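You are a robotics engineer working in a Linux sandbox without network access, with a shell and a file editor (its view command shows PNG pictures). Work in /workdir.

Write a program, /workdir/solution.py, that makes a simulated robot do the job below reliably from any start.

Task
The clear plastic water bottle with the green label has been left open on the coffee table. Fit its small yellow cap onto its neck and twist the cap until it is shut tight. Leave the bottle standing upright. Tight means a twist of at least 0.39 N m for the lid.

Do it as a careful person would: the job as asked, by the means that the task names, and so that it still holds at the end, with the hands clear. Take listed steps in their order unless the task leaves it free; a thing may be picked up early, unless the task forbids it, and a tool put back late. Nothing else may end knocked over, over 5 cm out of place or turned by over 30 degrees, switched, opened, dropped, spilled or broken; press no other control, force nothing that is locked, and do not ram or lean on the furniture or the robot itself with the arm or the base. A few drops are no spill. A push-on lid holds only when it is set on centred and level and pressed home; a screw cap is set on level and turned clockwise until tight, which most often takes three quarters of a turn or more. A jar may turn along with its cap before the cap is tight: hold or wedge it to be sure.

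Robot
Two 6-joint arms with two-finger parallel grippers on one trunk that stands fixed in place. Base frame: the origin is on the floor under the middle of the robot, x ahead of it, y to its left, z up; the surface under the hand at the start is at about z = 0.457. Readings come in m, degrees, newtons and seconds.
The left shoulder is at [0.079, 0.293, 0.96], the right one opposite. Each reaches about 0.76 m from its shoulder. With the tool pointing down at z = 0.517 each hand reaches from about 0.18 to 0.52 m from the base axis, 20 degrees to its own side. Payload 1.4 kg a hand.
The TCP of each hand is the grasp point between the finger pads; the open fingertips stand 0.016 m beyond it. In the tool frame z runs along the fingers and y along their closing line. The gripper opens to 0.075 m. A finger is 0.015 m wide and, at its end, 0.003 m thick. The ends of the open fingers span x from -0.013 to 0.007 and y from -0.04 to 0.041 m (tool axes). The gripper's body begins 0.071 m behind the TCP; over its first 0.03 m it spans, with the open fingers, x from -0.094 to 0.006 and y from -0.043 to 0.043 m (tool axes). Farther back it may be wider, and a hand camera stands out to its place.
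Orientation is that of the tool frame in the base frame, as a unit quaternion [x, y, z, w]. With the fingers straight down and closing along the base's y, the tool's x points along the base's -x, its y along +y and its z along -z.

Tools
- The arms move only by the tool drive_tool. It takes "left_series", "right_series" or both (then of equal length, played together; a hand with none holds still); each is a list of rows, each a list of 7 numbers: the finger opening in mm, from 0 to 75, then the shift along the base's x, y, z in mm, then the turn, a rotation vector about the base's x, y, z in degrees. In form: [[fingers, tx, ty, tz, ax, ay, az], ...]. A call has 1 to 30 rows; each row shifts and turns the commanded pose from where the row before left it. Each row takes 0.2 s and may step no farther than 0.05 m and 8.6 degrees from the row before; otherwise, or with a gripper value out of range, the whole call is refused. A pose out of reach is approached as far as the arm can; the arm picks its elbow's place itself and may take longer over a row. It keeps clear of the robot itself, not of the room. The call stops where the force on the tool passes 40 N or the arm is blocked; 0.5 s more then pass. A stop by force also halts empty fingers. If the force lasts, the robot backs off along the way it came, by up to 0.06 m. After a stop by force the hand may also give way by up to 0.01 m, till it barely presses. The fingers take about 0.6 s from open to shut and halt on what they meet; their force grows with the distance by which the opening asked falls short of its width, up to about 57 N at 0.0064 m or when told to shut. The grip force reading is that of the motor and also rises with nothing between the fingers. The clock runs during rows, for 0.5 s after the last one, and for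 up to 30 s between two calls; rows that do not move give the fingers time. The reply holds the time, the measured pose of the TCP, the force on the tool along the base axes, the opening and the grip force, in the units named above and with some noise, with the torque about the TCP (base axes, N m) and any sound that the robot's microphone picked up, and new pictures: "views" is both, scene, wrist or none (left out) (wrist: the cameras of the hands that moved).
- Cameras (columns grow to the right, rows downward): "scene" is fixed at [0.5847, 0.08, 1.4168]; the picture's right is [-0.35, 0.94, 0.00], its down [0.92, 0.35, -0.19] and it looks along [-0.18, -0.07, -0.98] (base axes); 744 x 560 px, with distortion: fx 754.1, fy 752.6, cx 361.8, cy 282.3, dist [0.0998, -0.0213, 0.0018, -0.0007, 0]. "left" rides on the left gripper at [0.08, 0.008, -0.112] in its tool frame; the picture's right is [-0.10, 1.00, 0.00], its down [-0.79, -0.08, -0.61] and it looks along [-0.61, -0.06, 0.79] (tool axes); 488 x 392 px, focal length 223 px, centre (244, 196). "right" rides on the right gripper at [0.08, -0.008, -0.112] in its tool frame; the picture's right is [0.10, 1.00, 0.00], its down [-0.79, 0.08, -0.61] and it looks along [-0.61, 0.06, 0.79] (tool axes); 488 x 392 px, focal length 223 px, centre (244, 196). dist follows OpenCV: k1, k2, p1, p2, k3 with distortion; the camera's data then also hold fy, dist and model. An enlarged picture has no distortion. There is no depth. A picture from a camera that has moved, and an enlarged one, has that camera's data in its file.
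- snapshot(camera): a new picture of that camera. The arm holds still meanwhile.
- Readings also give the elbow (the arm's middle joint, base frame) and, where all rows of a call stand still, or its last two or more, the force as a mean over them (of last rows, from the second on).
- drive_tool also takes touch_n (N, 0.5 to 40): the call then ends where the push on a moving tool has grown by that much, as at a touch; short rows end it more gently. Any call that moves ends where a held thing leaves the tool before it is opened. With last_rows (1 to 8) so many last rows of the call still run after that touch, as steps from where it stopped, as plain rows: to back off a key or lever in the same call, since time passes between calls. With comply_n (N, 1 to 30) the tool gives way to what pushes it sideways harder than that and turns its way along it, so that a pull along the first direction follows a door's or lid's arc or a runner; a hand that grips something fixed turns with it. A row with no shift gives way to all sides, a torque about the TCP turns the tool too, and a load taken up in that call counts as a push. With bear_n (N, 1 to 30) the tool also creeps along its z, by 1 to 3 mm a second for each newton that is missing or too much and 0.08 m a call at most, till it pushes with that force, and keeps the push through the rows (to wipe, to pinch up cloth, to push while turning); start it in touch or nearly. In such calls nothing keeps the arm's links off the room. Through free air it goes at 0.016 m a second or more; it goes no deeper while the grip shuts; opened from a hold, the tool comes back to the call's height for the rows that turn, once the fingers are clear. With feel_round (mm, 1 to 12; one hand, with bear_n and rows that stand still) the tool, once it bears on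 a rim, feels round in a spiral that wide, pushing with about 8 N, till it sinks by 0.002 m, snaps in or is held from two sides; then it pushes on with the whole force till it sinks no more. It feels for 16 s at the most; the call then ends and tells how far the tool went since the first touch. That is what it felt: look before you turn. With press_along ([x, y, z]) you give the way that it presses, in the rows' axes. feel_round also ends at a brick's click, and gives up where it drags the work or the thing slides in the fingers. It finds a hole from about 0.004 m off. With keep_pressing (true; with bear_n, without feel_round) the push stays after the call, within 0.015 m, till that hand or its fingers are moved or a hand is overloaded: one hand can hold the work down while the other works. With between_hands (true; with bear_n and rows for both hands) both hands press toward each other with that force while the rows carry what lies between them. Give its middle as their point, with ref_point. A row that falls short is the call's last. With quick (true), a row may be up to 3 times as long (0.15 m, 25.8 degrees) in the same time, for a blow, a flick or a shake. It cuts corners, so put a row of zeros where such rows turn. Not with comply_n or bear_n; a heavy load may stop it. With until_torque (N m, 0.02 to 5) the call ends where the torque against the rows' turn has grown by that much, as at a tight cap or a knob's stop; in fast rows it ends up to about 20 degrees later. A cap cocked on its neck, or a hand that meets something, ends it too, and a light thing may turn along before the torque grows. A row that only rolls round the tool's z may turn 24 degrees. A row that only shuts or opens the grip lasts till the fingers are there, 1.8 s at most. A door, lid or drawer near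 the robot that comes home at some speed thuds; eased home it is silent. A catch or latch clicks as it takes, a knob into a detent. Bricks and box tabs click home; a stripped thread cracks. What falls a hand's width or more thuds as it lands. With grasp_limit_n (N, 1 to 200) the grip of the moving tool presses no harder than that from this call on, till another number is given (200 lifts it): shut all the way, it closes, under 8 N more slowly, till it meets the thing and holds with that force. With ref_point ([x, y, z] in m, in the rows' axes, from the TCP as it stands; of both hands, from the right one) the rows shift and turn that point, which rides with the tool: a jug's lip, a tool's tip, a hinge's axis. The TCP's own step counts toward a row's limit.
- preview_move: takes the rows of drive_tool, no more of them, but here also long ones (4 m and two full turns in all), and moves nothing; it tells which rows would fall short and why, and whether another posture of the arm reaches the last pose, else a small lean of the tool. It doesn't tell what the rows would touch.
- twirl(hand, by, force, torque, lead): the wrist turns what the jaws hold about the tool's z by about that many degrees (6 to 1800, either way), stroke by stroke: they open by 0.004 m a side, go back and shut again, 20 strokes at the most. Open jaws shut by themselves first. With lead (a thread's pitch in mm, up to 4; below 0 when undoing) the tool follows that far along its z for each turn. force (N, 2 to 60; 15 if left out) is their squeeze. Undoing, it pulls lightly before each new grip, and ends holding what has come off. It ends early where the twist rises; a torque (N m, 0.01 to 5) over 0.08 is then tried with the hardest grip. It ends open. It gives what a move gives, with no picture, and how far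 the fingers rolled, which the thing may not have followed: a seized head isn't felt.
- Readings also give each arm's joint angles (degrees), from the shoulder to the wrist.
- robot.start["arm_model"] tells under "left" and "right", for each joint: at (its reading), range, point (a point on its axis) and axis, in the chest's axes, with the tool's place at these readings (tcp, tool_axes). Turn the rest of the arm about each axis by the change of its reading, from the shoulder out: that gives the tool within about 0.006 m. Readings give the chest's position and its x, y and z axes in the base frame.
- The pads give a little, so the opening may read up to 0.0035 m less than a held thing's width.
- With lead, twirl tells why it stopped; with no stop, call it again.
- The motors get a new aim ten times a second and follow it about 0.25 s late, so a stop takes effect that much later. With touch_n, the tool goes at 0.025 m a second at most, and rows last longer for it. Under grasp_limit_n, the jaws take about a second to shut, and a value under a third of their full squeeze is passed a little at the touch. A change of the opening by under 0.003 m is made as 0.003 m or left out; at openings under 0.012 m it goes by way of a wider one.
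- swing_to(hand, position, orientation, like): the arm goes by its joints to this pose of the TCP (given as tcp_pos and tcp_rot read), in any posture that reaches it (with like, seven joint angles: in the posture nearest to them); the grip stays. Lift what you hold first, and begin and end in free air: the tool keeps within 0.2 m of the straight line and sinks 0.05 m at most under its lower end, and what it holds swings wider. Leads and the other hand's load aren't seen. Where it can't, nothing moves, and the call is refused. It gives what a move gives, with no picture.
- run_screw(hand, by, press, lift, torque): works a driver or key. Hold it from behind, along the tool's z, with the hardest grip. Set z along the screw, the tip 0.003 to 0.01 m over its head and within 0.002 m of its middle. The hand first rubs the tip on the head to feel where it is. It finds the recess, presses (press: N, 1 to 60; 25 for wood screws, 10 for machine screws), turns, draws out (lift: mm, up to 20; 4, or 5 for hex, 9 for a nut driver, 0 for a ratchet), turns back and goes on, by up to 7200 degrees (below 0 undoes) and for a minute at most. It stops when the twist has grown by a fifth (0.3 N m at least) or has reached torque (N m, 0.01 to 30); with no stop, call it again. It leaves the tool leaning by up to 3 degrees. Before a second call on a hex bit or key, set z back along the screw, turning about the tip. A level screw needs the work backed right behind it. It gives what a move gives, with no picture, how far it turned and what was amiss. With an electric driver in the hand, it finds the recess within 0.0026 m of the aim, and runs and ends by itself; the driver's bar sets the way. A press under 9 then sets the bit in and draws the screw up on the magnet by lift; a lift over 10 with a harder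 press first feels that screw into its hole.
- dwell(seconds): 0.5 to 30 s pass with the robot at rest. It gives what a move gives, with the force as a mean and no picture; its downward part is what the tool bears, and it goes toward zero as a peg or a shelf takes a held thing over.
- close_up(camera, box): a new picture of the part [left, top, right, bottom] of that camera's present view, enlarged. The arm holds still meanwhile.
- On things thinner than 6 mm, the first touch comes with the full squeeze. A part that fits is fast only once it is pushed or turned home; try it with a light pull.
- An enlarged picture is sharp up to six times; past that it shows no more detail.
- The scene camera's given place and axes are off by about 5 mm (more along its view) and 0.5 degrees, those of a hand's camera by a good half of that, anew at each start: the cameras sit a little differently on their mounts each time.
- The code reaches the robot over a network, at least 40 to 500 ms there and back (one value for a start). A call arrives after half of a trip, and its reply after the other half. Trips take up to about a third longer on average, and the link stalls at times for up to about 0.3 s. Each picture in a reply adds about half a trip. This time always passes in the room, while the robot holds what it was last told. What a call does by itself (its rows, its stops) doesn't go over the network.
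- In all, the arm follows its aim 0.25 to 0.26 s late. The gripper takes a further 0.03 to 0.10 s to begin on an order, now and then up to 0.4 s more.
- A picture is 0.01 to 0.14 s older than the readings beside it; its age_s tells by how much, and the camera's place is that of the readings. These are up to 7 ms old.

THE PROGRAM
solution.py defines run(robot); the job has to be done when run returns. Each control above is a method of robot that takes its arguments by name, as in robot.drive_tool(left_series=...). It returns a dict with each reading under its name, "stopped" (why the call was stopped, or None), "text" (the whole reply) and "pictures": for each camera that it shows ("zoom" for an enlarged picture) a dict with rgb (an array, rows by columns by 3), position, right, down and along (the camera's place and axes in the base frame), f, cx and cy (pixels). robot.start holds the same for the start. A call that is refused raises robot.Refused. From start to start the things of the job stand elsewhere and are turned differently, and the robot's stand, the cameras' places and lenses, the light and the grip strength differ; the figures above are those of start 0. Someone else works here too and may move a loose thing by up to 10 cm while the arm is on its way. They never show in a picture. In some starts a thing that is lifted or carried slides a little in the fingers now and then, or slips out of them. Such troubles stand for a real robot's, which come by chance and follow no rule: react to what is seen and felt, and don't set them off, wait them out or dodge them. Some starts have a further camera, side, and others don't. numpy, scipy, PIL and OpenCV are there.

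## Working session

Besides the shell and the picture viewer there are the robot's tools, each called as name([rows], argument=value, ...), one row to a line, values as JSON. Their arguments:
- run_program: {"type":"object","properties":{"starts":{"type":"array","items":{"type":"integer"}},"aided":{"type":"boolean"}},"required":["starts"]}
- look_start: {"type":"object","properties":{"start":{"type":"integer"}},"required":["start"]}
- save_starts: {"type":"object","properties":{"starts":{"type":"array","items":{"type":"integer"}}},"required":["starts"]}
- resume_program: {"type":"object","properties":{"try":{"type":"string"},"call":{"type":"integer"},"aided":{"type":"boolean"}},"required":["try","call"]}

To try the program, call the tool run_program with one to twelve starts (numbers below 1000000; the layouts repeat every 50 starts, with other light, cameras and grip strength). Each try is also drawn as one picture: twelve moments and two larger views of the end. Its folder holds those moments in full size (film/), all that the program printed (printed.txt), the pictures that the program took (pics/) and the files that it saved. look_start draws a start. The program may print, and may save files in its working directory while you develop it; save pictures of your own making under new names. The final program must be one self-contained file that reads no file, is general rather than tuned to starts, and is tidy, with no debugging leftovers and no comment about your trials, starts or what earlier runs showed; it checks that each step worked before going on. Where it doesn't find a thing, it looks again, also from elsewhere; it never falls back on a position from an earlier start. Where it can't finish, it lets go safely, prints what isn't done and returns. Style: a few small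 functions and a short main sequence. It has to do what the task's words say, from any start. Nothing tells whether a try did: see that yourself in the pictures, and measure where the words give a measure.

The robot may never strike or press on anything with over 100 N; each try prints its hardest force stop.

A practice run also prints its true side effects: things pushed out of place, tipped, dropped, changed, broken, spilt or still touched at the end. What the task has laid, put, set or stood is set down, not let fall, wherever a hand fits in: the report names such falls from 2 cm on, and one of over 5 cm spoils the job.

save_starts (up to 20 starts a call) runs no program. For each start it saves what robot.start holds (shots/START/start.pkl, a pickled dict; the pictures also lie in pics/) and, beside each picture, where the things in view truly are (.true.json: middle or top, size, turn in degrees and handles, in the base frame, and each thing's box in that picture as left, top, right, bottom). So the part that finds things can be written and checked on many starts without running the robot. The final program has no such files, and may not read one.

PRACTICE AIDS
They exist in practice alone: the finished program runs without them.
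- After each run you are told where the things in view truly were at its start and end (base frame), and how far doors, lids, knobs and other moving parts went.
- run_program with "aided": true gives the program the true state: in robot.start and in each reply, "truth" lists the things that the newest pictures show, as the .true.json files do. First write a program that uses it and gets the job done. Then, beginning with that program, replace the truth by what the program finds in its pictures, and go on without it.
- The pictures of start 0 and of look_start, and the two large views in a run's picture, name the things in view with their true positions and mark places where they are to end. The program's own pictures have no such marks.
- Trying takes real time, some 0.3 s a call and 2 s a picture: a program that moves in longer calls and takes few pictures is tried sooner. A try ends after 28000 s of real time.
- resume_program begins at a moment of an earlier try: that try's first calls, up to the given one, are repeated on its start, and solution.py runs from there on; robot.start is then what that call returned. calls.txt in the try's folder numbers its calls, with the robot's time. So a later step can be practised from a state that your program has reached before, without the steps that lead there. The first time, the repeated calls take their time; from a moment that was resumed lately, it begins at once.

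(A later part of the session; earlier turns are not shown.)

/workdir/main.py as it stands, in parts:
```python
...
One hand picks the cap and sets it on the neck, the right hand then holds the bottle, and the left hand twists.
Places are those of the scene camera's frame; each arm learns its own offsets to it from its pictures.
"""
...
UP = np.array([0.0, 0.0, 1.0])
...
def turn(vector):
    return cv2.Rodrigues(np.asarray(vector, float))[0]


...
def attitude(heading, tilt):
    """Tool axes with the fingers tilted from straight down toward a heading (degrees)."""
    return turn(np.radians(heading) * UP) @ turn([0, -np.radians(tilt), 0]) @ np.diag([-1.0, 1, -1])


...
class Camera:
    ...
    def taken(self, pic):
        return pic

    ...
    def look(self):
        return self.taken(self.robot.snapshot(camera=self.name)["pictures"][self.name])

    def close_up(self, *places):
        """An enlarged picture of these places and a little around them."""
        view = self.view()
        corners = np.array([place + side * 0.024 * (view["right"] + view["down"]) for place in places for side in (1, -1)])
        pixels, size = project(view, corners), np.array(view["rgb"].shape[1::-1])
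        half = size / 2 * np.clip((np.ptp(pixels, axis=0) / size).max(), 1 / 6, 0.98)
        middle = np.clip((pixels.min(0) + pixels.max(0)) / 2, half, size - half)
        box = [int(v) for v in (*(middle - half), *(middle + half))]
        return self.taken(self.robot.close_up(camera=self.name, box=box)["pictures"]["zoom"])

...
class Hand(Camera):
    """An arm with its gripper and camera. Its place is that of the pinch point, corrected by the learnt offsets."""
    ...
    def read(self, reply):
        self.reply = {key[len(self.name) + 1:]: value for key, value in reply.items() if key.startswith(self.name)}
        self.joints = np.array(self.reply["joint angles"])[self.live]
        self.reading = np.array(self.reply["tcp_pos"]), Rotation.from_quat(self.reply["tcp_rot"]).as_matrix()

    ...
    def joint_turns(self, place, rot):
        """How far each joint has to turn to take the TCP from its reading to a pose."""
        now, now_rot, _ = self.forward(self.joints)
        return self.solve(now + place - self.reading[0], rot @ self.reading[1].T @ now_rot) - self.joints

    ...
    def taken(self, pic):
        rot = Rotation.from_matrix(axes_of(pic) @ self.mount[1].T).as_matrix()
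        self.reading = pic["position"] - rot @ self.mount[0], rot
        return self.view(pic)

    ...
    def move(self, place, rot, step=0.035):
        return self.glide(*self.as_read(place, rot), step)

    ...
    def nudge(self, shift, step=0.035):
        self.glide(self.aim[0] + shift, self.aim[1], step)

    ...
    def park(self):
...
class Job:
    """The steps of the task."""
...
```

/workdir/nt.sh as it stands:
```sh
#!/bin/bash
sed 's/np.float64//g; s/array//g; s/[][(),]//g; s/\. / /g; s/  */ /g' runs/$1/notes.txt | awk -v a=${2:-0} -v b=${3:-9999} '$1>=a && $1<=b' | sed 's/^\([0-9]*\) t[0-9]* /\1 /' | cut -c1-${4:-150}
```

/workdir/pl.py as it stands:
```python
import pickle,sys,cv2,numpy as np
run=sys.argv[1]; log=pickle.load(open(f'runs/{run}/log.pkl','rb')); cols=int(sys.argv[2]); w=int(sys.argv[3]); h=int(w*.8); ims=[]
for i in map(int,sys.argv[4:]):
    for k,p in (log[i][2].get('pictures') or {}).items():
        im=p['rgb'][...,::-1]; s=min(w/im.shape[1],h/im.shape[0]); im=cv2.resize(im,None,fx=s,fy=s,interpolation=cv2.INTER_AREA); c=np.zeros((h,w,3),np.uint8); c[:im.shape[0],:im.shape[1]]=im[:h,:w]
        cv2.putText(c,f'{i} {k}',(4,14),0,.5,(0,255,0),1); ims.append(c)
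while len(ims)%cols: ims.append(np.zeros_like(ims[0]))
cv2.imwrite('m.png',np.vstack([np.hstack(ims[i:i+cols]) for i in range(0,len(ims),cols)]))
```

```bash
cd /workdir && python3 - <<'E'
import pickle,numpy as np
np.set_printoptions(suppress=True,linewidth=200,precision=1)
L=pickle.load(open('runs/025_start3/log.pkl','rb'))
for i in (117,*range(119,125),136,*range(138,147),158,160,161,213,214,215,216,217,218,219,220,221,222,223,253):
    n,kw,o=L[i]
    if n!='drive_tool': continue
    r=np.array(kw['left_series'])
    print(i,len(r),r[:,1:4].sum(0),np.array(o['left_tcp_pos'])*1000,np.array(o['left_joint angles'])[[0,1,3,4,5,6]].round(),np.round(o['left_ft_force']),'R',np.array(o['right_tcp_pos'])*1000,np.round(o['right_ft_force']))
print(L[107][2]['right_joint angles'],L[107][2]['right_elbow'])
E
grep -n "choose" runs/025_start3/notes.txt; python3 pl.py 025_start3 3 400 115 118 137 159 203 212
```

```text
117 3 [  0.4 -10.9 -62.3] [593.   31.9 718.2] [ 30.  78.  40.  37. 113.  50.] [-10.   6.   2.] R [602.8  53.6 558.4] [ 1. -0.  0.]
119 6 [  2.5  -1.1 -26.2] [592.1  32.5 680.3] [ 30.  84.  37.  35. 113.  50.] [ 9. -6. -3.] R [602.8  53.6 558.4] [0. 1. 0.]
120 4 [ 4.6 -2.4 16. ] [594.5  32.5 689.9] [ 30.  83.  38.  35. 113.  50.] [-5.  3. -2.] R [602.8  53.6 558.4] [ 1.  0. -0.]
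121 2 [-2.8  0.3 -8.5] [593.5  32.  690.3] [ 30.  82.  38.  35. 113.  50.] [-13.   7.   4.] R [602.8  53.6 558.4] [-0.  1. -0.]
122 2 [ 4.2 -2.   2. ] [602.2  26.7 696.4] [ 30.  83.  36.  34. 113.  50.] [-8.  4.  2.] R [602.8  53.6 558.4] [2. 0. 0.]
123 2 [-2.9  1.8  5.8] [594.5  30.8 692.7] [ 30.  83.  37.  36. 113.  50.] [-2.  1. -1.] R [602.7  53.7 558.4] [ 1.  1. -0.]
124 2 [0. 0. 0.] [595.2  29.  692.7] [ 30.  83.  37.  36. 112.  50.] [-5.  3.  1.] R [602.2  54.3 558.4] [ 1. -0.  0.]
136 1 [5.6 4.7 7.3] [596.   28.6 714.3] [ 30.  80.  38.  37. 113.  50.] [13. -8. -4.] R [602.9  53.3 558.4] [-3. -2.  2.]
138 6 [  4.6   2.3 -26.6] [607.   28.9 702.5] [ 29.  83.  35.  35. 112.  50.] [-9.  5.  2.] R [602.9  53.3 558.5] [ 0. -1.  1.]
139 3 [-6.1  0.2 -7.2] [602.3  29.5 695. ] [ 30.  85.  32.  38. 112.  50.] [ 8. -4. -2.] R [602.8  53.4 558.4] [-2. -1.  1.]
140 2 [4.4 0.5 7.8] [597.5  33.8 684.7] [ 30.  85.  33.  37. 112.  50.] [12. -7. -4.] R [602.8  53.4 558.4] [-1. -0.  0.]
141 4 [ 6.6 -5.4 14.3] [604.1  30.6 698.8] [ 30.  84.  35.  36. 113.  50.] [ 5. -4. -2.] R [602.8  53.4 558.4] [ 0. -1.  1.]
142 4 [ -7.2   2.8 -16.2] [605.1  29.7 700. ] [ 30.  84.  33.  37. 112.  50.] [-2.  1.  1.] R [602.8  53.5 558.4] [-1. -1.  1.]
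143 2 [-2.5  2.3 -5.6] [605.5  28.4 698.6] [ 30.  85.  32.  37. 112.  50.] [-11.   7.   3.] R [602.8  53.5 558.4] [-1. -1.  0.]
144 2 [-0.1  1.5 -0.2] [599.2  33.2 686.8] [ 29.  86.  32.  38. 112.  50.] [11. -7. -4.] R [602.7  53.5 558.4] [-0. -1.  1.]
145 3 [ 2.9 -3.7  9.7] [601.2  30.9 691.9] [ 30.  84.  34.  36. 112.  50.] [11. -7. -4.] R [602.7  53.5 558.4] [0. 0. 1.]
146 2 [0. 0. 0.] [599.7  30.7 691. ] [ 30.  84.  35.  36. 112.  50.] [ 5. -3.  1.] R [602.   54.4 558.5] [-0.  0.  1.]
158 1 [ 0.8  4.1 -2. ] [602.4  30.9 716.5] [ 29.  81.  35.  38. 112.  50.] [-2.  1.  1.] R [602.9  53.5 558.6] [-0. -1.  2.]
160 9 [  1.8  -1.3 -28.1] [597.8  31.8 672.9] [ 30.  88.  32.  36. 112.  50.] [14. -9. -7.] R [602.4  54.1 558.6] [1. 0. 0.]
161 5 [ 0.   0.  98.9] [603.9  27.4 781. ] [ 30.  76.  31.  47. 112.  50.] [-3.  2. -2.] R [602.4  54.2 558.6] [ 0.  0. -1.]
214 10 [  3.2   5.6 -35.5] [582.1  40.6 679.4] [ 30.  80.  46.  30. 112.  50.] [ 3. -2. -0.] R [604.3  54.6 554.6] [-1. -2.  2.]
215 7 [ 8.7  5.2 -7. ] [582.3  41.  679.1] [ 30.  80.  46.  31. 112.  49.] [-0. -0.  0.] R [604.3  54.6 554.6] [-2. -0.  2.]
216 7 [ 0.5  1.4 -0.1] [581.2  42.4 676.7] [ 30.  80.  47.  30. 112.  49.] [ 4. -4. -0.] R [604.3  54.6 554.6] [-1. -0.  1.]
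217 7 [0.4 0.3 0.2] [581.3  42.5 676.7] [ 30.  80.  47.  30. 112.  49.] [ 1. -2. -0.] R [604.3  54.6 554.6] [-1. -1.  2.]
218 8 [-0.1  0.2  0.1] [580.9  43.2 672.6] [ 29.  80.  48.  29. 112.  49.] [-6.  2. -0.] R [604.3  54.6 554.6] [-1. -0.  2.]
219 8 [ 0.  -0.2  0.1] [581.9  42.6 675.2] [ 29.  80.  47.  30. 112.  49.] [ 4. -2. -0.] R [604.3  54.6 554.6] [-1. -0.  2.]
220 8 [0.1 0.3 0.1] [582.2  43.2 673.7] [ 29.  80.  47.  29. 112.  49.] [ 4. -4. -1.] R [604.3  54.7 554.6] [-1.  0.  2.]
221 8 [-0.1 -0.6  0.1] [581.5  43.  673.7] [ 29.  80.  48.  29. 112.  49.] [-4.  2.  1.] R [604.3  54.7 554.6] [-1. -0.  2.]
222 2 [0. 0. 0.] [583.   39.9 674.9] [ 30.  80.  48.  28. 112.  48.] [ 3. -2. -0.] R [601.1  59.7 554.9] [-2. -3.  4.]
223 2 [-7.4 -7.5 -0.5] [580.3  39.7 675.8] [ 30.  76.  56.  21. 110.  44.] [ 9. -6. -0.] R [601.   59.9 555. ] [-1. -1.  0.]
253 2 [0. 0. 0.] [583.1  43.1 674.4] [ 29.  79.  50.  26. 112.  48.] [ 5. -5. -1.] R [599.6  61.6 554.8] [-0.  1. -0.]
[28.8, 116.0, 0.0, 33.4, -43.9, 71.9, -3.5] [0.285, -0.176, 0.8442]
16:29 t13   choose right 20.0 [25. 48.]
34:48 t45   choose right 0.0 33.019
54:72 t64   choose right 0.0 33.027
74:97 t82   choose right 1.7 [47.9 78.   0.6]
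84:113 t97   choose left 10.0 [ 30.   24.7 100. ]
118:173 t183   choose right 0.5 48.059
122:184 t189   choose right 4.0 [32.8 78.   0.6]
132:201 t203   choose left 23.0 [ 30.   24.4 100. ]
157:266 t304   choose right 0.5 48.059
```

```bash
cd /workdir && cat > lagp.py <<'E'
import pickle,sys
from main import *
np.set_printoptions(suppress=True,linewidth=200,precision=1,sign=' ')
def data(run,name):
    L=pickle.load(open(f'runs/{run}/log.pkl','rb'))
    class R: start=L[0][2]
    h=Hand(R,name); out=[]; a0=h.joints
    for i,(n,kw,o) in enumerate(L):
        if n!='drive_tool': continue
        q0=h.joints.copy(); h.read(o); rows=kw.get(name+'_series',[])
        for row in rows: h.aim=(h.aim[0]+np.array(row[1:4])/1000,turn(np.radians(row[4:]))@h.aim[1])
        if o['stopped'] or ('out of reach' in o['text'] and rows): break
        if not rows: continue
        a=h.joints+h.joint_turns(*h.aim); out.append((i,len(rows),a-a0,h.joints-q0,a-h.joints,h.joints,h.reply['grip_force'],1000*(h.reading[0]-h.aim[0]))); a0=a
    return out
if __name__=='__main__':
    for i,n,da,dq,lag,q,g,c in data(sys.argv[1],sys.argv[2]):
        if int(sys.argv[3])<=i<=int(sys.argv[4]): print(i,n,'da',da[1:4],'dq',dq[1:4],'lag',lag[1:4],'c',c)
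E
python3 lagp.py 025_start3 left 114 160 | grep -v "^12[5-9]\|^13[0-1]\|^14[7-9]\|^15[0-3]"
```

```text
114 19 da [ 63.6 -80.8   1.6] dq [ 62.5 -79.8   0.2] lag [ 1.1 -1.2  1.2] c [ 2.5 -0.3  5.9]
117 3 da [ 9.2 -4.2 -4.7] dq [ 9.6 -5.5 -3. ] lag [ 0.7  0.1 -0.5] c [ 1.5  0.1  7.1]
119 6 da [ 4.6 -3.1 -1.8] dq [ 5.8 -3.  -2.3] lag [-0.5  0.  -0.1] c [-1.8  1.9 -4.6]
120 4 da [-2.1  0.9  0.1] dq [-1.6  1.2 -0.1] lag [-0.9 -0.3  0.2] c [ -4.    4.2 -11. ]
121 2 da [ 1.3 -1.1  0.5] dq [-0.1 -0.1  0.3] lag [ 0.5 -1.3  0.3] c [-2.2  3.4 -2.1]
122 2 da [ 0.3 -0.6 -0.6] dq [ 0.6 -1.9 -0.6] lag [ 0.1  0.   0.3] c [ 2.3  0.1  2. ]
123 2 da [-1.3  1.1  0.8] dq [-0.3  0.8  1.4] lag [-0.9  0.3 -0.3] c [-2.5  2.4 -7.4]
124 2 da [-0.1  0.3 -0.1] dq [ 0.   0.1 -0.4] lag [-1.   0.5  0. ] c [-1.8  0.6 -7.4]
132 3 da [ 3.1 -7.   7.2] dq [ 2.9 -6.3  6.3] lag [ 0.7 -1.   0.2] c [-1.   2.7  1.4]
133 2 da [ 0.  0. -0.] dq [ 0.1 -0.5  0.1] lag [ 0.7 -0.5  0.1] c [ 0.6  1.2  3.6]
134 2 da [-4.   1.1  3. ] dq [-3.   1.8  2.1] lag [-0.3 -1.2  1. ] c [-3.6  2.9 -9. ]
135 18 da [  5.6 -10.7   9.5] dq [  4.6 -12.1  10.7] lag [ 0.6  0.1 -0.2] c [ 1.8 -1.5  6.7]
136 1 da [-1.3  1.2 -0.9] dq [ 0.3  0.9 -0.9] lag [-1.   0.5 -0.2] c [-4.2 -2.1 -7.6]
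138 6 da [ 5.5 -5.1 -0.4] dq [ 3.2 -3.2 -1.9] lag [ 1.3 -1.4  1.2] c [ 2.3 -4.1  7.2]
139 3 da [ 0.8 -0.4  1. ] dq [ 1.9 -2.8  2.5] lag [ 0.2  1.  -0.2] c [ 3.6 -3.7  6.9]
140 2 da [-1.1  0.9 -0.8] dq [ 0.4  1.4 -0.7] lag [-1.3  0.4 -0.3] c [ -5.6   0.1 -11.3]
141 4 da [-1.3 -0.1 -0.5] dq [-1.9  1.2 -1.1] lag [-0.7 -0.8  0.3] c [ -5.6   2.3 -11.4]
142 4 da [ 2.2 -1.5  1.3] dq [ 0.6 -1.5  0.8] lag [ 0.9 -0.8  0.7] c [ 2.7 -1.4  5.9]
143 2 da [ 0.4  0.3 -0.1] dq [ 0.8 -1.3  0.5] lag [ 0.6  0.8  0.2] c [ 5.5 -5.  10.2]
144 2 da [-0.6  1.2 -0.7] dq [ 1.   0.   0.7] lag [-1.1  2.  -1.2] c [-0.7 -1.6 -1.4]
145 3 da [-1.8  1.8 -1.3] dq [-1.6  2.5 -1.9] lag [-1.2  1.3 -0.6] c [-1.6 -0.2 -6. ]
146 2 da [ 0.1 -0.2  0.1] dq [-0.1  0.3  0. ] lag [-1.1  0.8 -0.5] c [-3.1 -0.4 -6.9]
154 3 da [ 3.1 -7.   7.3] dq [ 3.7 -8.   7.6] lag [ 0.6 -0.8 -0.1] c [-1.9  1.3  0.9]
155 2 da [-0.1  0.2 -0.2] dq [ 0.1 -0.3  0.1] lag [ 0.4 -0.3 -0.4] c [-1.4  1.1  1.2]
156 2 da [-4.1  1.1  2.9] dq [-1.9 -0.7  3.3] lag [-1.8  1.5 -0.8] c [ -2.7   1.  -11. ]
157 18 da [  5.4 -10.4   9.2] dq [ 2.5 -7.7  7.5] lag [ 1.2 -1.2  0.9] c [ 2.5 -0.8  6.3]
158 1 da [ 0.5 -0.7  0.6] dq [ 0.9 -1.3  0.7] lag [ 0.8 -0.6  0.8] c [ 2.4 -2.7  5.4]
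```

```bash
cd /workdir && cat > creep.py <<'E'
import pickle,sys
from main import *
np.set_printoptions(suppress=True,linewidth=200,precision=1,sign=' ')
for run in sys.argv[1:]:
    L=pickle.load(open(f'runs/{run}/log.pkl','rb'))
    class R: start=L[0][2]
    H={n:Hand(R,n) for n in('left','right')}; s=''
    for i,(n,kw,o) in enumerate(L):
        if n=='drive_tool':
            for h in H.values(): h.read(o)
            t=o['time']; last=i
        elif n in('snapshot','close_up') and kw['camera'] in H and i-last<3:
            h=H[kw['camera']]; p=h.reading[0]; h.taken(list(o['pictures'].values())[0]); d=1000*(h.reading[0]-p)
            s+=' %d%s:%s'%(i,h.name[0],'%.0f'%np.linalg.norm(d) if np.linalg.norm(d)<2.5 else str(d.round().astype(int)).replace('  ',' '))
    print(run,s)
print([k for k in o], o['text'][:300])
E
python3 creep.py 025_start3 025_start5 025_start26
```

```text
025_start3  4l:0 9r:1 10r:0 32r:0 33r:0 36r:0 50r:1 51r:1 54r:1 56r:0 58r:1 67r:0 68r:0 74r:0 75r:0 78r:0 80r:0 82r:0 84r:0 86r:1 88r:0 90r:0 93r:0 100r:1 101r:0 115l:1 116l:0 118l:1 137l:2 159l:1 171r:0 172r:0 175r:0 176r:0 187r:0 188r:0 203l:1 204l:0 213l:0 244l:1 268r:0 269r:0
025_start5  4l:1 9r:0 10r:0 15r:0 16r:0 18r:0 25r:0 26r:0 29r:1 31r:1 33r:1 35r:0 37r:0 39r:1 41r:1 43r:1 47r:1 49r:1 51r:1 53r:0 55r:1 57r:0 59r:1 61r:0 63r:0 66r:2 73r:0 74r:0 85l:1 86l:0 88l:2 106l:1 124l:2 142l:1 156r:0 157r:0
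025_start26  4l:1 9r:0 10r:0 15r:0 16r:0 18r:0 25r:0 26r:0 29r:0 31r:1 33r:0 35r:1 37r:1 39r:1 42r:1 46r:0 47r:0 60l:1 61l:0 63l:1 78l:1 93l:1 111l:1 126r:1 127r:0
['stopped', 'text', 'taken', 'truth', 'pictures'] taken
```

```bash
cd /workdir && cat > exp2.py <<'E'

def run(robot):
    np.set_printoptions(suppress=True,linewidth=200,precision=1,sign=' ')
    job=Job(robot); h=job.left; job.right.park(); f=open('map.txt','w')
    def trace(label):
        out=[]
        for k in range(5):
            out.append('%5.1f'%(1000*(h.reading[0]-h.aim[0])[2]))
            lag=h.joint_turns(*h.aim)
            if k==0: l0=lag
            h.read(robot.dwell(seconds=0.5))
        print('%8s'%label,' '.join(out),'lag',l0[1:4],lag[1:4],file=f)
    for p,hd,tilt in ((np.array([.60,.04,.72]),25,30),(np.array([.45,.1,.72]),40,10)):
        h.move(p,attitude(hd,tilt)); trace('arrive')
        for dz,step in ((-26,.008),(-3,.008),(-3,.008),(3,.008),(3,.008),(3,.008),(3,.008),(3,.008),(20,.035),(-3,.008),(-3,.008),(-3,.008),(-3,.008),(-3,.008),(-20,.008),(30,.035),(-26,.035)):
            h.nudge(dz/1000*UP,step); trace('%d'%dz)
    f.close()
E
cat main.py exp2.py > solution.py
```

```text
(no output)
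```

run_program(starts=[25])

```text
start 25: the program ran to its end; ended at 269 s after 217 calls; force stops 0; side effects: none; picture: runs/026_start25/film.png
truly, at the start (base frame, m): water bottle middle [0.269, 0.069, 0.563], turned -127.0 degrees; cologne pump middle [0.381, 0.369, 0.621], slid to -0.0 (shut 0.0, open 0.014); lemon cologne bottle middle [0.389, 0.361, 0.526], turned -135.0 degrees; lid middle [0.516, 0.021, 0.463], turned -135.0 degrees; backgammon checker middle [0.153, 0.405, 0.469], turned -135.0 degrees; backgammon checker middle [0.128, 0.38, 0.469], turned -135.0 degrees
truly, at the end (base frame, m): water bottle middle [0.269, 0.069, 0.563], turned -127.0 degrees; lid middle [0.516, 0.021, 0.463], turned -135.0 degrees; cologne pump middle [0.381, 0.369, 0.621], slid to -0.0 (shut 0.0, open 0.014); television remote channel three key middle [0.588, 0.238, 0.477], slid to -0.0 (shut 0.0, open 0.003); television remote channel four key middle [0.605, 0.221, 0.477], slid to -0.0 (shut 0.0, open 0.003); television remote channel one key middle [0.605, 0.255, 0.477], slid to -0.0 (shut 0.0, open 0.003); television remote channel two key middle [0.622, 0.238, 0.477], slid to -0.0 (shut 0.0, open 0.003); lemon cologne bottle middle [0.389, 0.361, 0.526], turned -135.0 degrees; television remote softer key middle [0.626, 0.276, 0.477], slid to -0.0 (shut 0.0, open 0.003); television remote last channel key middle [0.643, 0.259, 0.477], slid to -0.0 (shut 0.0, open 0.003); television remote middle [0.643, 0.276, 0.466], turned -45.0 degrees; television remote louder key middle [0.649, 0.298, 0.477], slid to -0.0 (shut 0.0, open 0.003); television remote next channel key middle [0.666, 0.281, 0.477], slid to -0.0 (shut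 0.0, open 0.003); handset drawer middle [0.325, 0.148, 0.361], slid to 0.0 (shut 0.0, open 0.208); air conditioner remote middle [0.728, 0.191, 0.466], turned 135.0 degrees; television remote mute key middle [0.672, 0.305, 0.477], slid to -0.0 (shut 0.0, open 0.003)
truly, parts that move: cologne pump slides from 0 (shut) to 14 (open) mm: -0 at the start, -0 to -0 on the way, -0 at the end; air conditioner remote power key slides from 0 (shut) to 3 (open) mm: -0 at the start, -0 to -0 on the way, -0 at the end; television remote channel four key slides from 0 (shut) to 3 (open) mm: -0 at the start, -0 to -0 on the way, -0 at the end; air conditioner remote cooler key slides from 0 (shut) to 3 (open) mm: -0 at the start, -0 to -0 on the way, -0 at the end; television remote channel three key slides from 0 (shut) to 3 (open) mm: -0 at the start, -0 to -0 on the way, -0 at the end; air conditioner remote warmer key slides from 0 (shut) to 3 (open) mm: -0 at the start, -0 to -0 on the way, -0 at the end; television remote channel two key slides from 0 (shut) to 3 (open) mm: -0 at the start, -0 to -0 on the way, -0 at the end; television remote channel one key slides from 0 (shut) to 3 (open) mm: -0 at the start, -0 to -0 on the way, -0 at the end
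```

```bash
cd /workdir && cat runs/026_start25/map.txt
```

```text
  arrive   0.0  -4.8  -4.8  -4.9  -5.0 lag [ 0.  0.  0.] [ 0.7 -2.4  0.9]
     -26   2.4   2.5   2.4   2.4   2.3 lag [ 2.4 -4.3  2. ] [ 2.4 -4.3  2. ]
      -3   0.1   0.1   0.1   0.1   0.1 lag [ 1.8 -3.7  1.9] [ 1.8 -3.6  1.8]
      -3   1.4   1.4   1.3   1.3   1.2 lag [ 1.8 -3.4  1.3] [ 1.8 -3.4  1.3]
       3 -11.7 -11.8 -11.8 -11.8 -11.8 lag [ 0.6 -3.6  1.3] [ 0.7 -3.7  1.4]
       3 -16.2 -16.2 -16.1 -16.0 -15.9 lag [ 0.8 -5.   2.2] [ 0.9 -5.   2.1]
       3 -13.0 -13.0 -12.9 -12.9 -12.8 lag [ 2.2 -7.2  3.4] [ 2.2 -7.2  3.4]
       3 -15.4 -15.3 -15.2 -15.1 -15.0 lag [ 2.  -7.2  3.7] [ 2.  -7.2  3.7]
       3 -11.9 -11.9 -11.8 -11.7 -11.6 lag [ 1.4 -5.4  2.7] [ 1.5 -5.4  2.7]
      20 -17.5 -17.2 -17.1 -16.9 -16.8 lag [ 0.8 -5.2  2.4] [ 0.9 -5.2  2.4]
      -3 -13.4 -13.6 -13.6 -13.5 -13.5 lag [ 1.1 -5.   2.1] [ 1.1 -5.   2.1]
      -3 -10.5 -10.4 -10.3 -10.3 -10.2 lag [ 1.5 -5.2  1.9] [ 1.4 -4.9  2. ]
      -3   0.9   0.9   0.9   0.9   0.9 lag [ 1.2 -2.2  0.7] [ 2.2 -4.2  1.8]
      -3  -2.9  -4.5  -4.6  -4.6  -4.7 lag [ 1.9 -4.4  1.9] [ 1.9 -4.7  2. ]
      -3  -8.0  -8.0  -8.0  -8.0  -8.0 lag [ 2.2 -6.1  2.6] [ 2.2 -6.1  2.6]
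     -20 -12.5 -12.4 -12.3 -12.3 -12.3 lag [ 1.2 -5.   1.9] [ 1.3 -5.   1.8]
      30 -12.8  -8.0  -7.9  -7.8  -7.7 lag [ 0.7 -4.   1.9] [ 0.8 -3.3  1.6]
     -26 -12.1 -12.5 -12.5 -12.5 -12.5 lag [-0.6 -1.2 -0.2] [ 1.1 -4.7  1.7]
  arrive -12.5 -12.4 -12.4 -12.3 -12.2 lag [-1.4 -0.6  0.3] [-1.4 -0.6  0.3]
     -26  -0.4  -0.4  -0.5  -0.6  -0.6 lag [ 0.1 -0.3  0. ] [ 0.1 -0.4  0.1]
      -3   0.0  -0.7  -0.8  -0.8  -0.9 lag [ 0.2 -0.4 -0. ] [ 0.1 -0.4  0.1]
      -3  -1.2  -1.2  -1.2  -1.3  -1.3 lag [ 0.1 -0.5  0.1] [ 0.1 -0.5  0.1]
       3  -4.2  -4.3  -4.3  -4.3  -4.3 lag [-0.3 -0.5  0.5] [-0.4 -0.4  0.4]
       3  -7.3  -7.3  -7.3  -7.3  -7.3 lag [-0.8 -0.4  0.5] [-0.8 -0.5  0.6]
       3 -10.1 -10.2 -10.1 -10.1 -10.1 lag [-1.2 -0.4  0.7] [-1.2 -0.4  0.7]
       3 -12.4 -12.3 -12.2 -12.2 -12.1 lag [-1.5 -0.4  0.6] [-1.5 -0.4  0.5]
       3 -13.0 -13.0 -12.9 -12.9 -12.8 lag [-1.5 -0.5  0.7] [-1.5 -0.4  0.7]
      20 -10.9 -11.0 -10.9 -10.9 -10.8 lag [-1.1 -0.7  0.9] [-1.1 -0.7  0.9]
      -3  -7.9  -7.9  -7.8  -7.8  -7.8 lag [-0.7 -0.8  0.5] [-0.7 -0.7  0.4]
      -3  -5.2  -5.1  -5.2  -5.2  -5.2 lag [-0.5 -0.4  0.2] [-0.5 -0.4  0.2]
      -3  -2.0  -2.2  -2.2  -2.2  -2.3 lag [ 0.  -0.6  0.2] [ 0.1 -0.7  0.3]
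      -3   0.5   0.5   0.5   0.5   0.5 lag [ 0.4 -0.6  0.1] [ 0.3 -0.5 -0.1]
      -3  -0.6  -0.6  -0.6  -0.7  -0.7 lag [ 0.2 -0.5  0.1] [ 0.2 -0.5  0.1]
     -20  -0.6  -0.7  -1.0  -1.0  -1.0 lag [ 0.2 -0.6  0.1] [ 0.2 -0.6  0.2]
      30 -13.8 -13.8 -13.7 -13.6 -13.5 lag [-1.6 -0.5  0.6] [-1.7 -0.3  0.5]
     -26  -0.8  -0.7  -0.7  -0.8  -0.8 lag [-0.  -0.2 -0.1] [-0.  -0.2 -0.1]
```

```bash
cd /workdir && for s in 25 26 20 6; do echo "== $s"; ./nt.sh 025_start$s 50 999 200 | awk '/MAKE_ROOM/{on=1} on&&($2=="measure"||$2=="settle"||$2=="carry"||$2=="PRINT"){print} /WITHDRAW/{on=0}' | sed 's/lean -*0 -*0//; s/ sag.*//; s/measure bottle//; s/ y-*[0-9]*//g; s/bot.*\(t[0-9]*\)$/\1/' | cut -c1-120 | head -24; done
```

```text
== 25
69 settle right 259.1 73.8 572.6 miss 5 7 11 5 6 10 3 3 5 2 2 3
70 settle right 299.3 74.4 574.7 miss 2 -1 1
71 settle right 300.6 74.4 564.7 miss 0 -1 -1
71 carry 40 -1.8 0 | lid 308 70 670 t1 t1
75  ok 310.4 76 662.7 d 4 1.4 -6.3  q0.67 l0.97 | lid 308 69 670 t1 t1
76 settle left 308.1 74.4 695.7 miss 0 0 -1
77  ok 312.6 75.8 663.8 d 5 1.8 -5.2  q0.65 l0.98 | lid 308 69 670 t1 t1
78 settle left 312.1 77.5 663.5 miss 1 -2 1
96 settle left 312.1 76.1 690.4 miss -1 -4 2 1 0 -1
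97  ok 313.1 77.9 663.2 d 0.5 2.1 -0.6  q0.82 l0.98 | lid 309 73 669 t3 t3
98 settle left 312 79.2 663.1 miss 1 -1 1
114 settle left 310.8 80.6 689.9 miss 2 -3 -1
115  ok 318.8 79.3 660.3 d 5.6 1.4 -2.9  q0.82 l0.98 | lid 313 73 668 t3 t3
116 settle left 318.7 79.3 661.8 miss 0 0 -1
== 26
61  ok 376.6 -64.2 665.7 d -0.9 0.4 -3.3  q0.76 l0.96 | lid 372 -63 670 t0 t0
62 settle left 375.6 -67.3 694.6 miss 0 2 0
63  ok 375.4 -64.1 667.7 d -0.5 0.8 -1.3  q0.62 l0.96 | lid 372 -63 670 t0 t0
65 settle left 375 -65 667.4 miss -2 0 -1 0 1 1
77 settle left 374.4 -64.3 693.7 miss 1 0 0
78  ok 377.7 -62.1 667.7 d 2.3 2 0.1  q0.72 l0.95 | lid 372 -63 669 t0 t0
80 settle left 376.8 -61 668.6 miss -2 2 -2 1 -1 0
92 settle left 378.4 -61.9 694.9 miss -1 0 -1
93  ok 378.8 -60.4 666.3 d 1.1 1.7 -1.4  q0.75 l0.97 | lid 373 -61 668 t1 t1
95 settle left 379.3 -61.4 668.4 miss -1 2 -4 -1 1 -1
110 settle left 378 -61.4 691.9 miss 1 1 0
111  ok 379.4 -59.9 664.8 d 0.6 0.6 -1.5  q0.74 l0.96 | lid 373 -61 667 t1 t1
113 settle left 381 -61.1 666.1 miss -2 2 -3 -2 1 0
== 20
73 settle right 273.9 -7.4 574.1 miss 10 6 11 2 0 0
77 settle right 312.6 8.3 573.3 miss 11 1 0 5 0 0 4 0 0 0 1 1
85 settle right 314.9 13.2 571.7 miss -6 -4 -10 -7 -3 -10 -4 -5 -10 -4 -4 -9 -3 -4 -9 -3 -4 -9 -3 -4 -9 -3 -4 -9
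85 carry 36.4 16.5 0 | lid 318 0 670 t1 t1
99 settle right 311.8 11.4 580.7 miss 1 5 11 4 5 10 3 5 10 6 3 7 3 2 3
100 settle right 351.5 30.7 586.2 miss 0 -1 -3
101 settle right 350.6 30.4 574.1 miss 1 -1 -2
101 carry 36.4 16.5 0 | lid 350 16 670 t1 t1
105  ok 351.3 8.4 664.7 d 3 0.1 -4.3  q0.77 l0.95 | lid 351 17 670 t1 t1
106 settle left 350.4 8.5 693.9 miss -1 -1 1
107  ok 350.7 7.4 667.4 d 1.2 -0.2 -1.6  q0.68 l0.96 | lid 351 17 670 t1 t1
108 settle left 349.6 7.9 668.8 miss 1 0 0
126 settle left 349 7.2 692.1 miss 2 -5 3 2 0 1
127  ok 353.7 9.1 665.2 d 3 1.7 -2.2  q0.71 l0.95 | lid 353 18 669 t1 t1
129 settle left 354 8.5 666.8 miss -1 1 -3 0 1 -1
148 settle left 351.3 10.3 690 miss 2 -5 2 2 -1 1
149  ok 355.4 9.8 662.2 d 1.7 0.7 -2.9  q0.78 l0.94 | lid 354 18 668 t1 t1
151 settle left 354.7 8.8 662.1 miss -2 0 -1 1 1 1
== 6
85 settle right 277.8 -27.3 564.2 miss 5 6 11 2 4 8 -3 1 4 -2 1 2
86 settle right 311.9 -7.4 563.4 miss -1 1 3
88 settle right 313.6 -5.1 555.9 miss -3 -1 -1 -3 -1 -1
88 carry 34.5 20.3 0 | lid 296 -26 670 t0 t0
99 settle right 315.2 -5.3 565.7 miss 6 4 7 -2 0 2
100 settle right 347.3 13.7 565.4 miss 1 1 2
102 settle right 349.1 16.4 558.1 miss -2 -1 -2 -1 -1 -2
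102 carry 34.5 20.3 0 | lid 329 -6 670 t1 t1
114  ok 364.9 -15.8 665.6 d 4.1 -2.2 -3.4  q0.53 l0.98 | lid 329 -6 670 t1 t1
114 PRINT close_bottle: the bottle is no longer where it was
162 settle right 353.4 4.1 574.3 miss 7 6 11 5 4 10 -1 2 4
163 settle right 384.8 25.9 575.6 miss 1 1 2
165 settle right 388 27.8 567.4 miss -3 -1 -2 -2 -1 -1
165 carry 34 21.1 0 | lid 368 17 670 t0 t0
170  ok 381.6 22.3 673.9 d -2.6 -1.1 4.9  q0.74 l0.96 | lid 368 17 670 t0 t0
171 settle left 384.4 24.5 694.3 miss 0 -1 1
172  ok 381.4 23.5 674.8 d -3.4 -0.2 5.8  q0.70 l0.92 | lid 368 17 670 t0 t0
173 settle left 382.4 22.8 676.4 miss -1 1 -1
189 settle left 383.5 24.3 701.3 miss -2 -1 -1
190  ok 381.5 24.1 672.1 d 0.1 0.6 -2.7  q0.81 l0.97 | lid 367 18 669 t0 t0
191 settle left 382.7 25.1 674 miss -1 -1 -1
210 settle left 382 26 699.3 miss 0 -2 -1
211  ok 385.6 25.6 669.1 d 4.1 1.5 -3  q0.69 l0.98 | lid 369 19 667 t0 t0
212 settle left 385.7 26.2 670.8 miss 0 -1 -1
```

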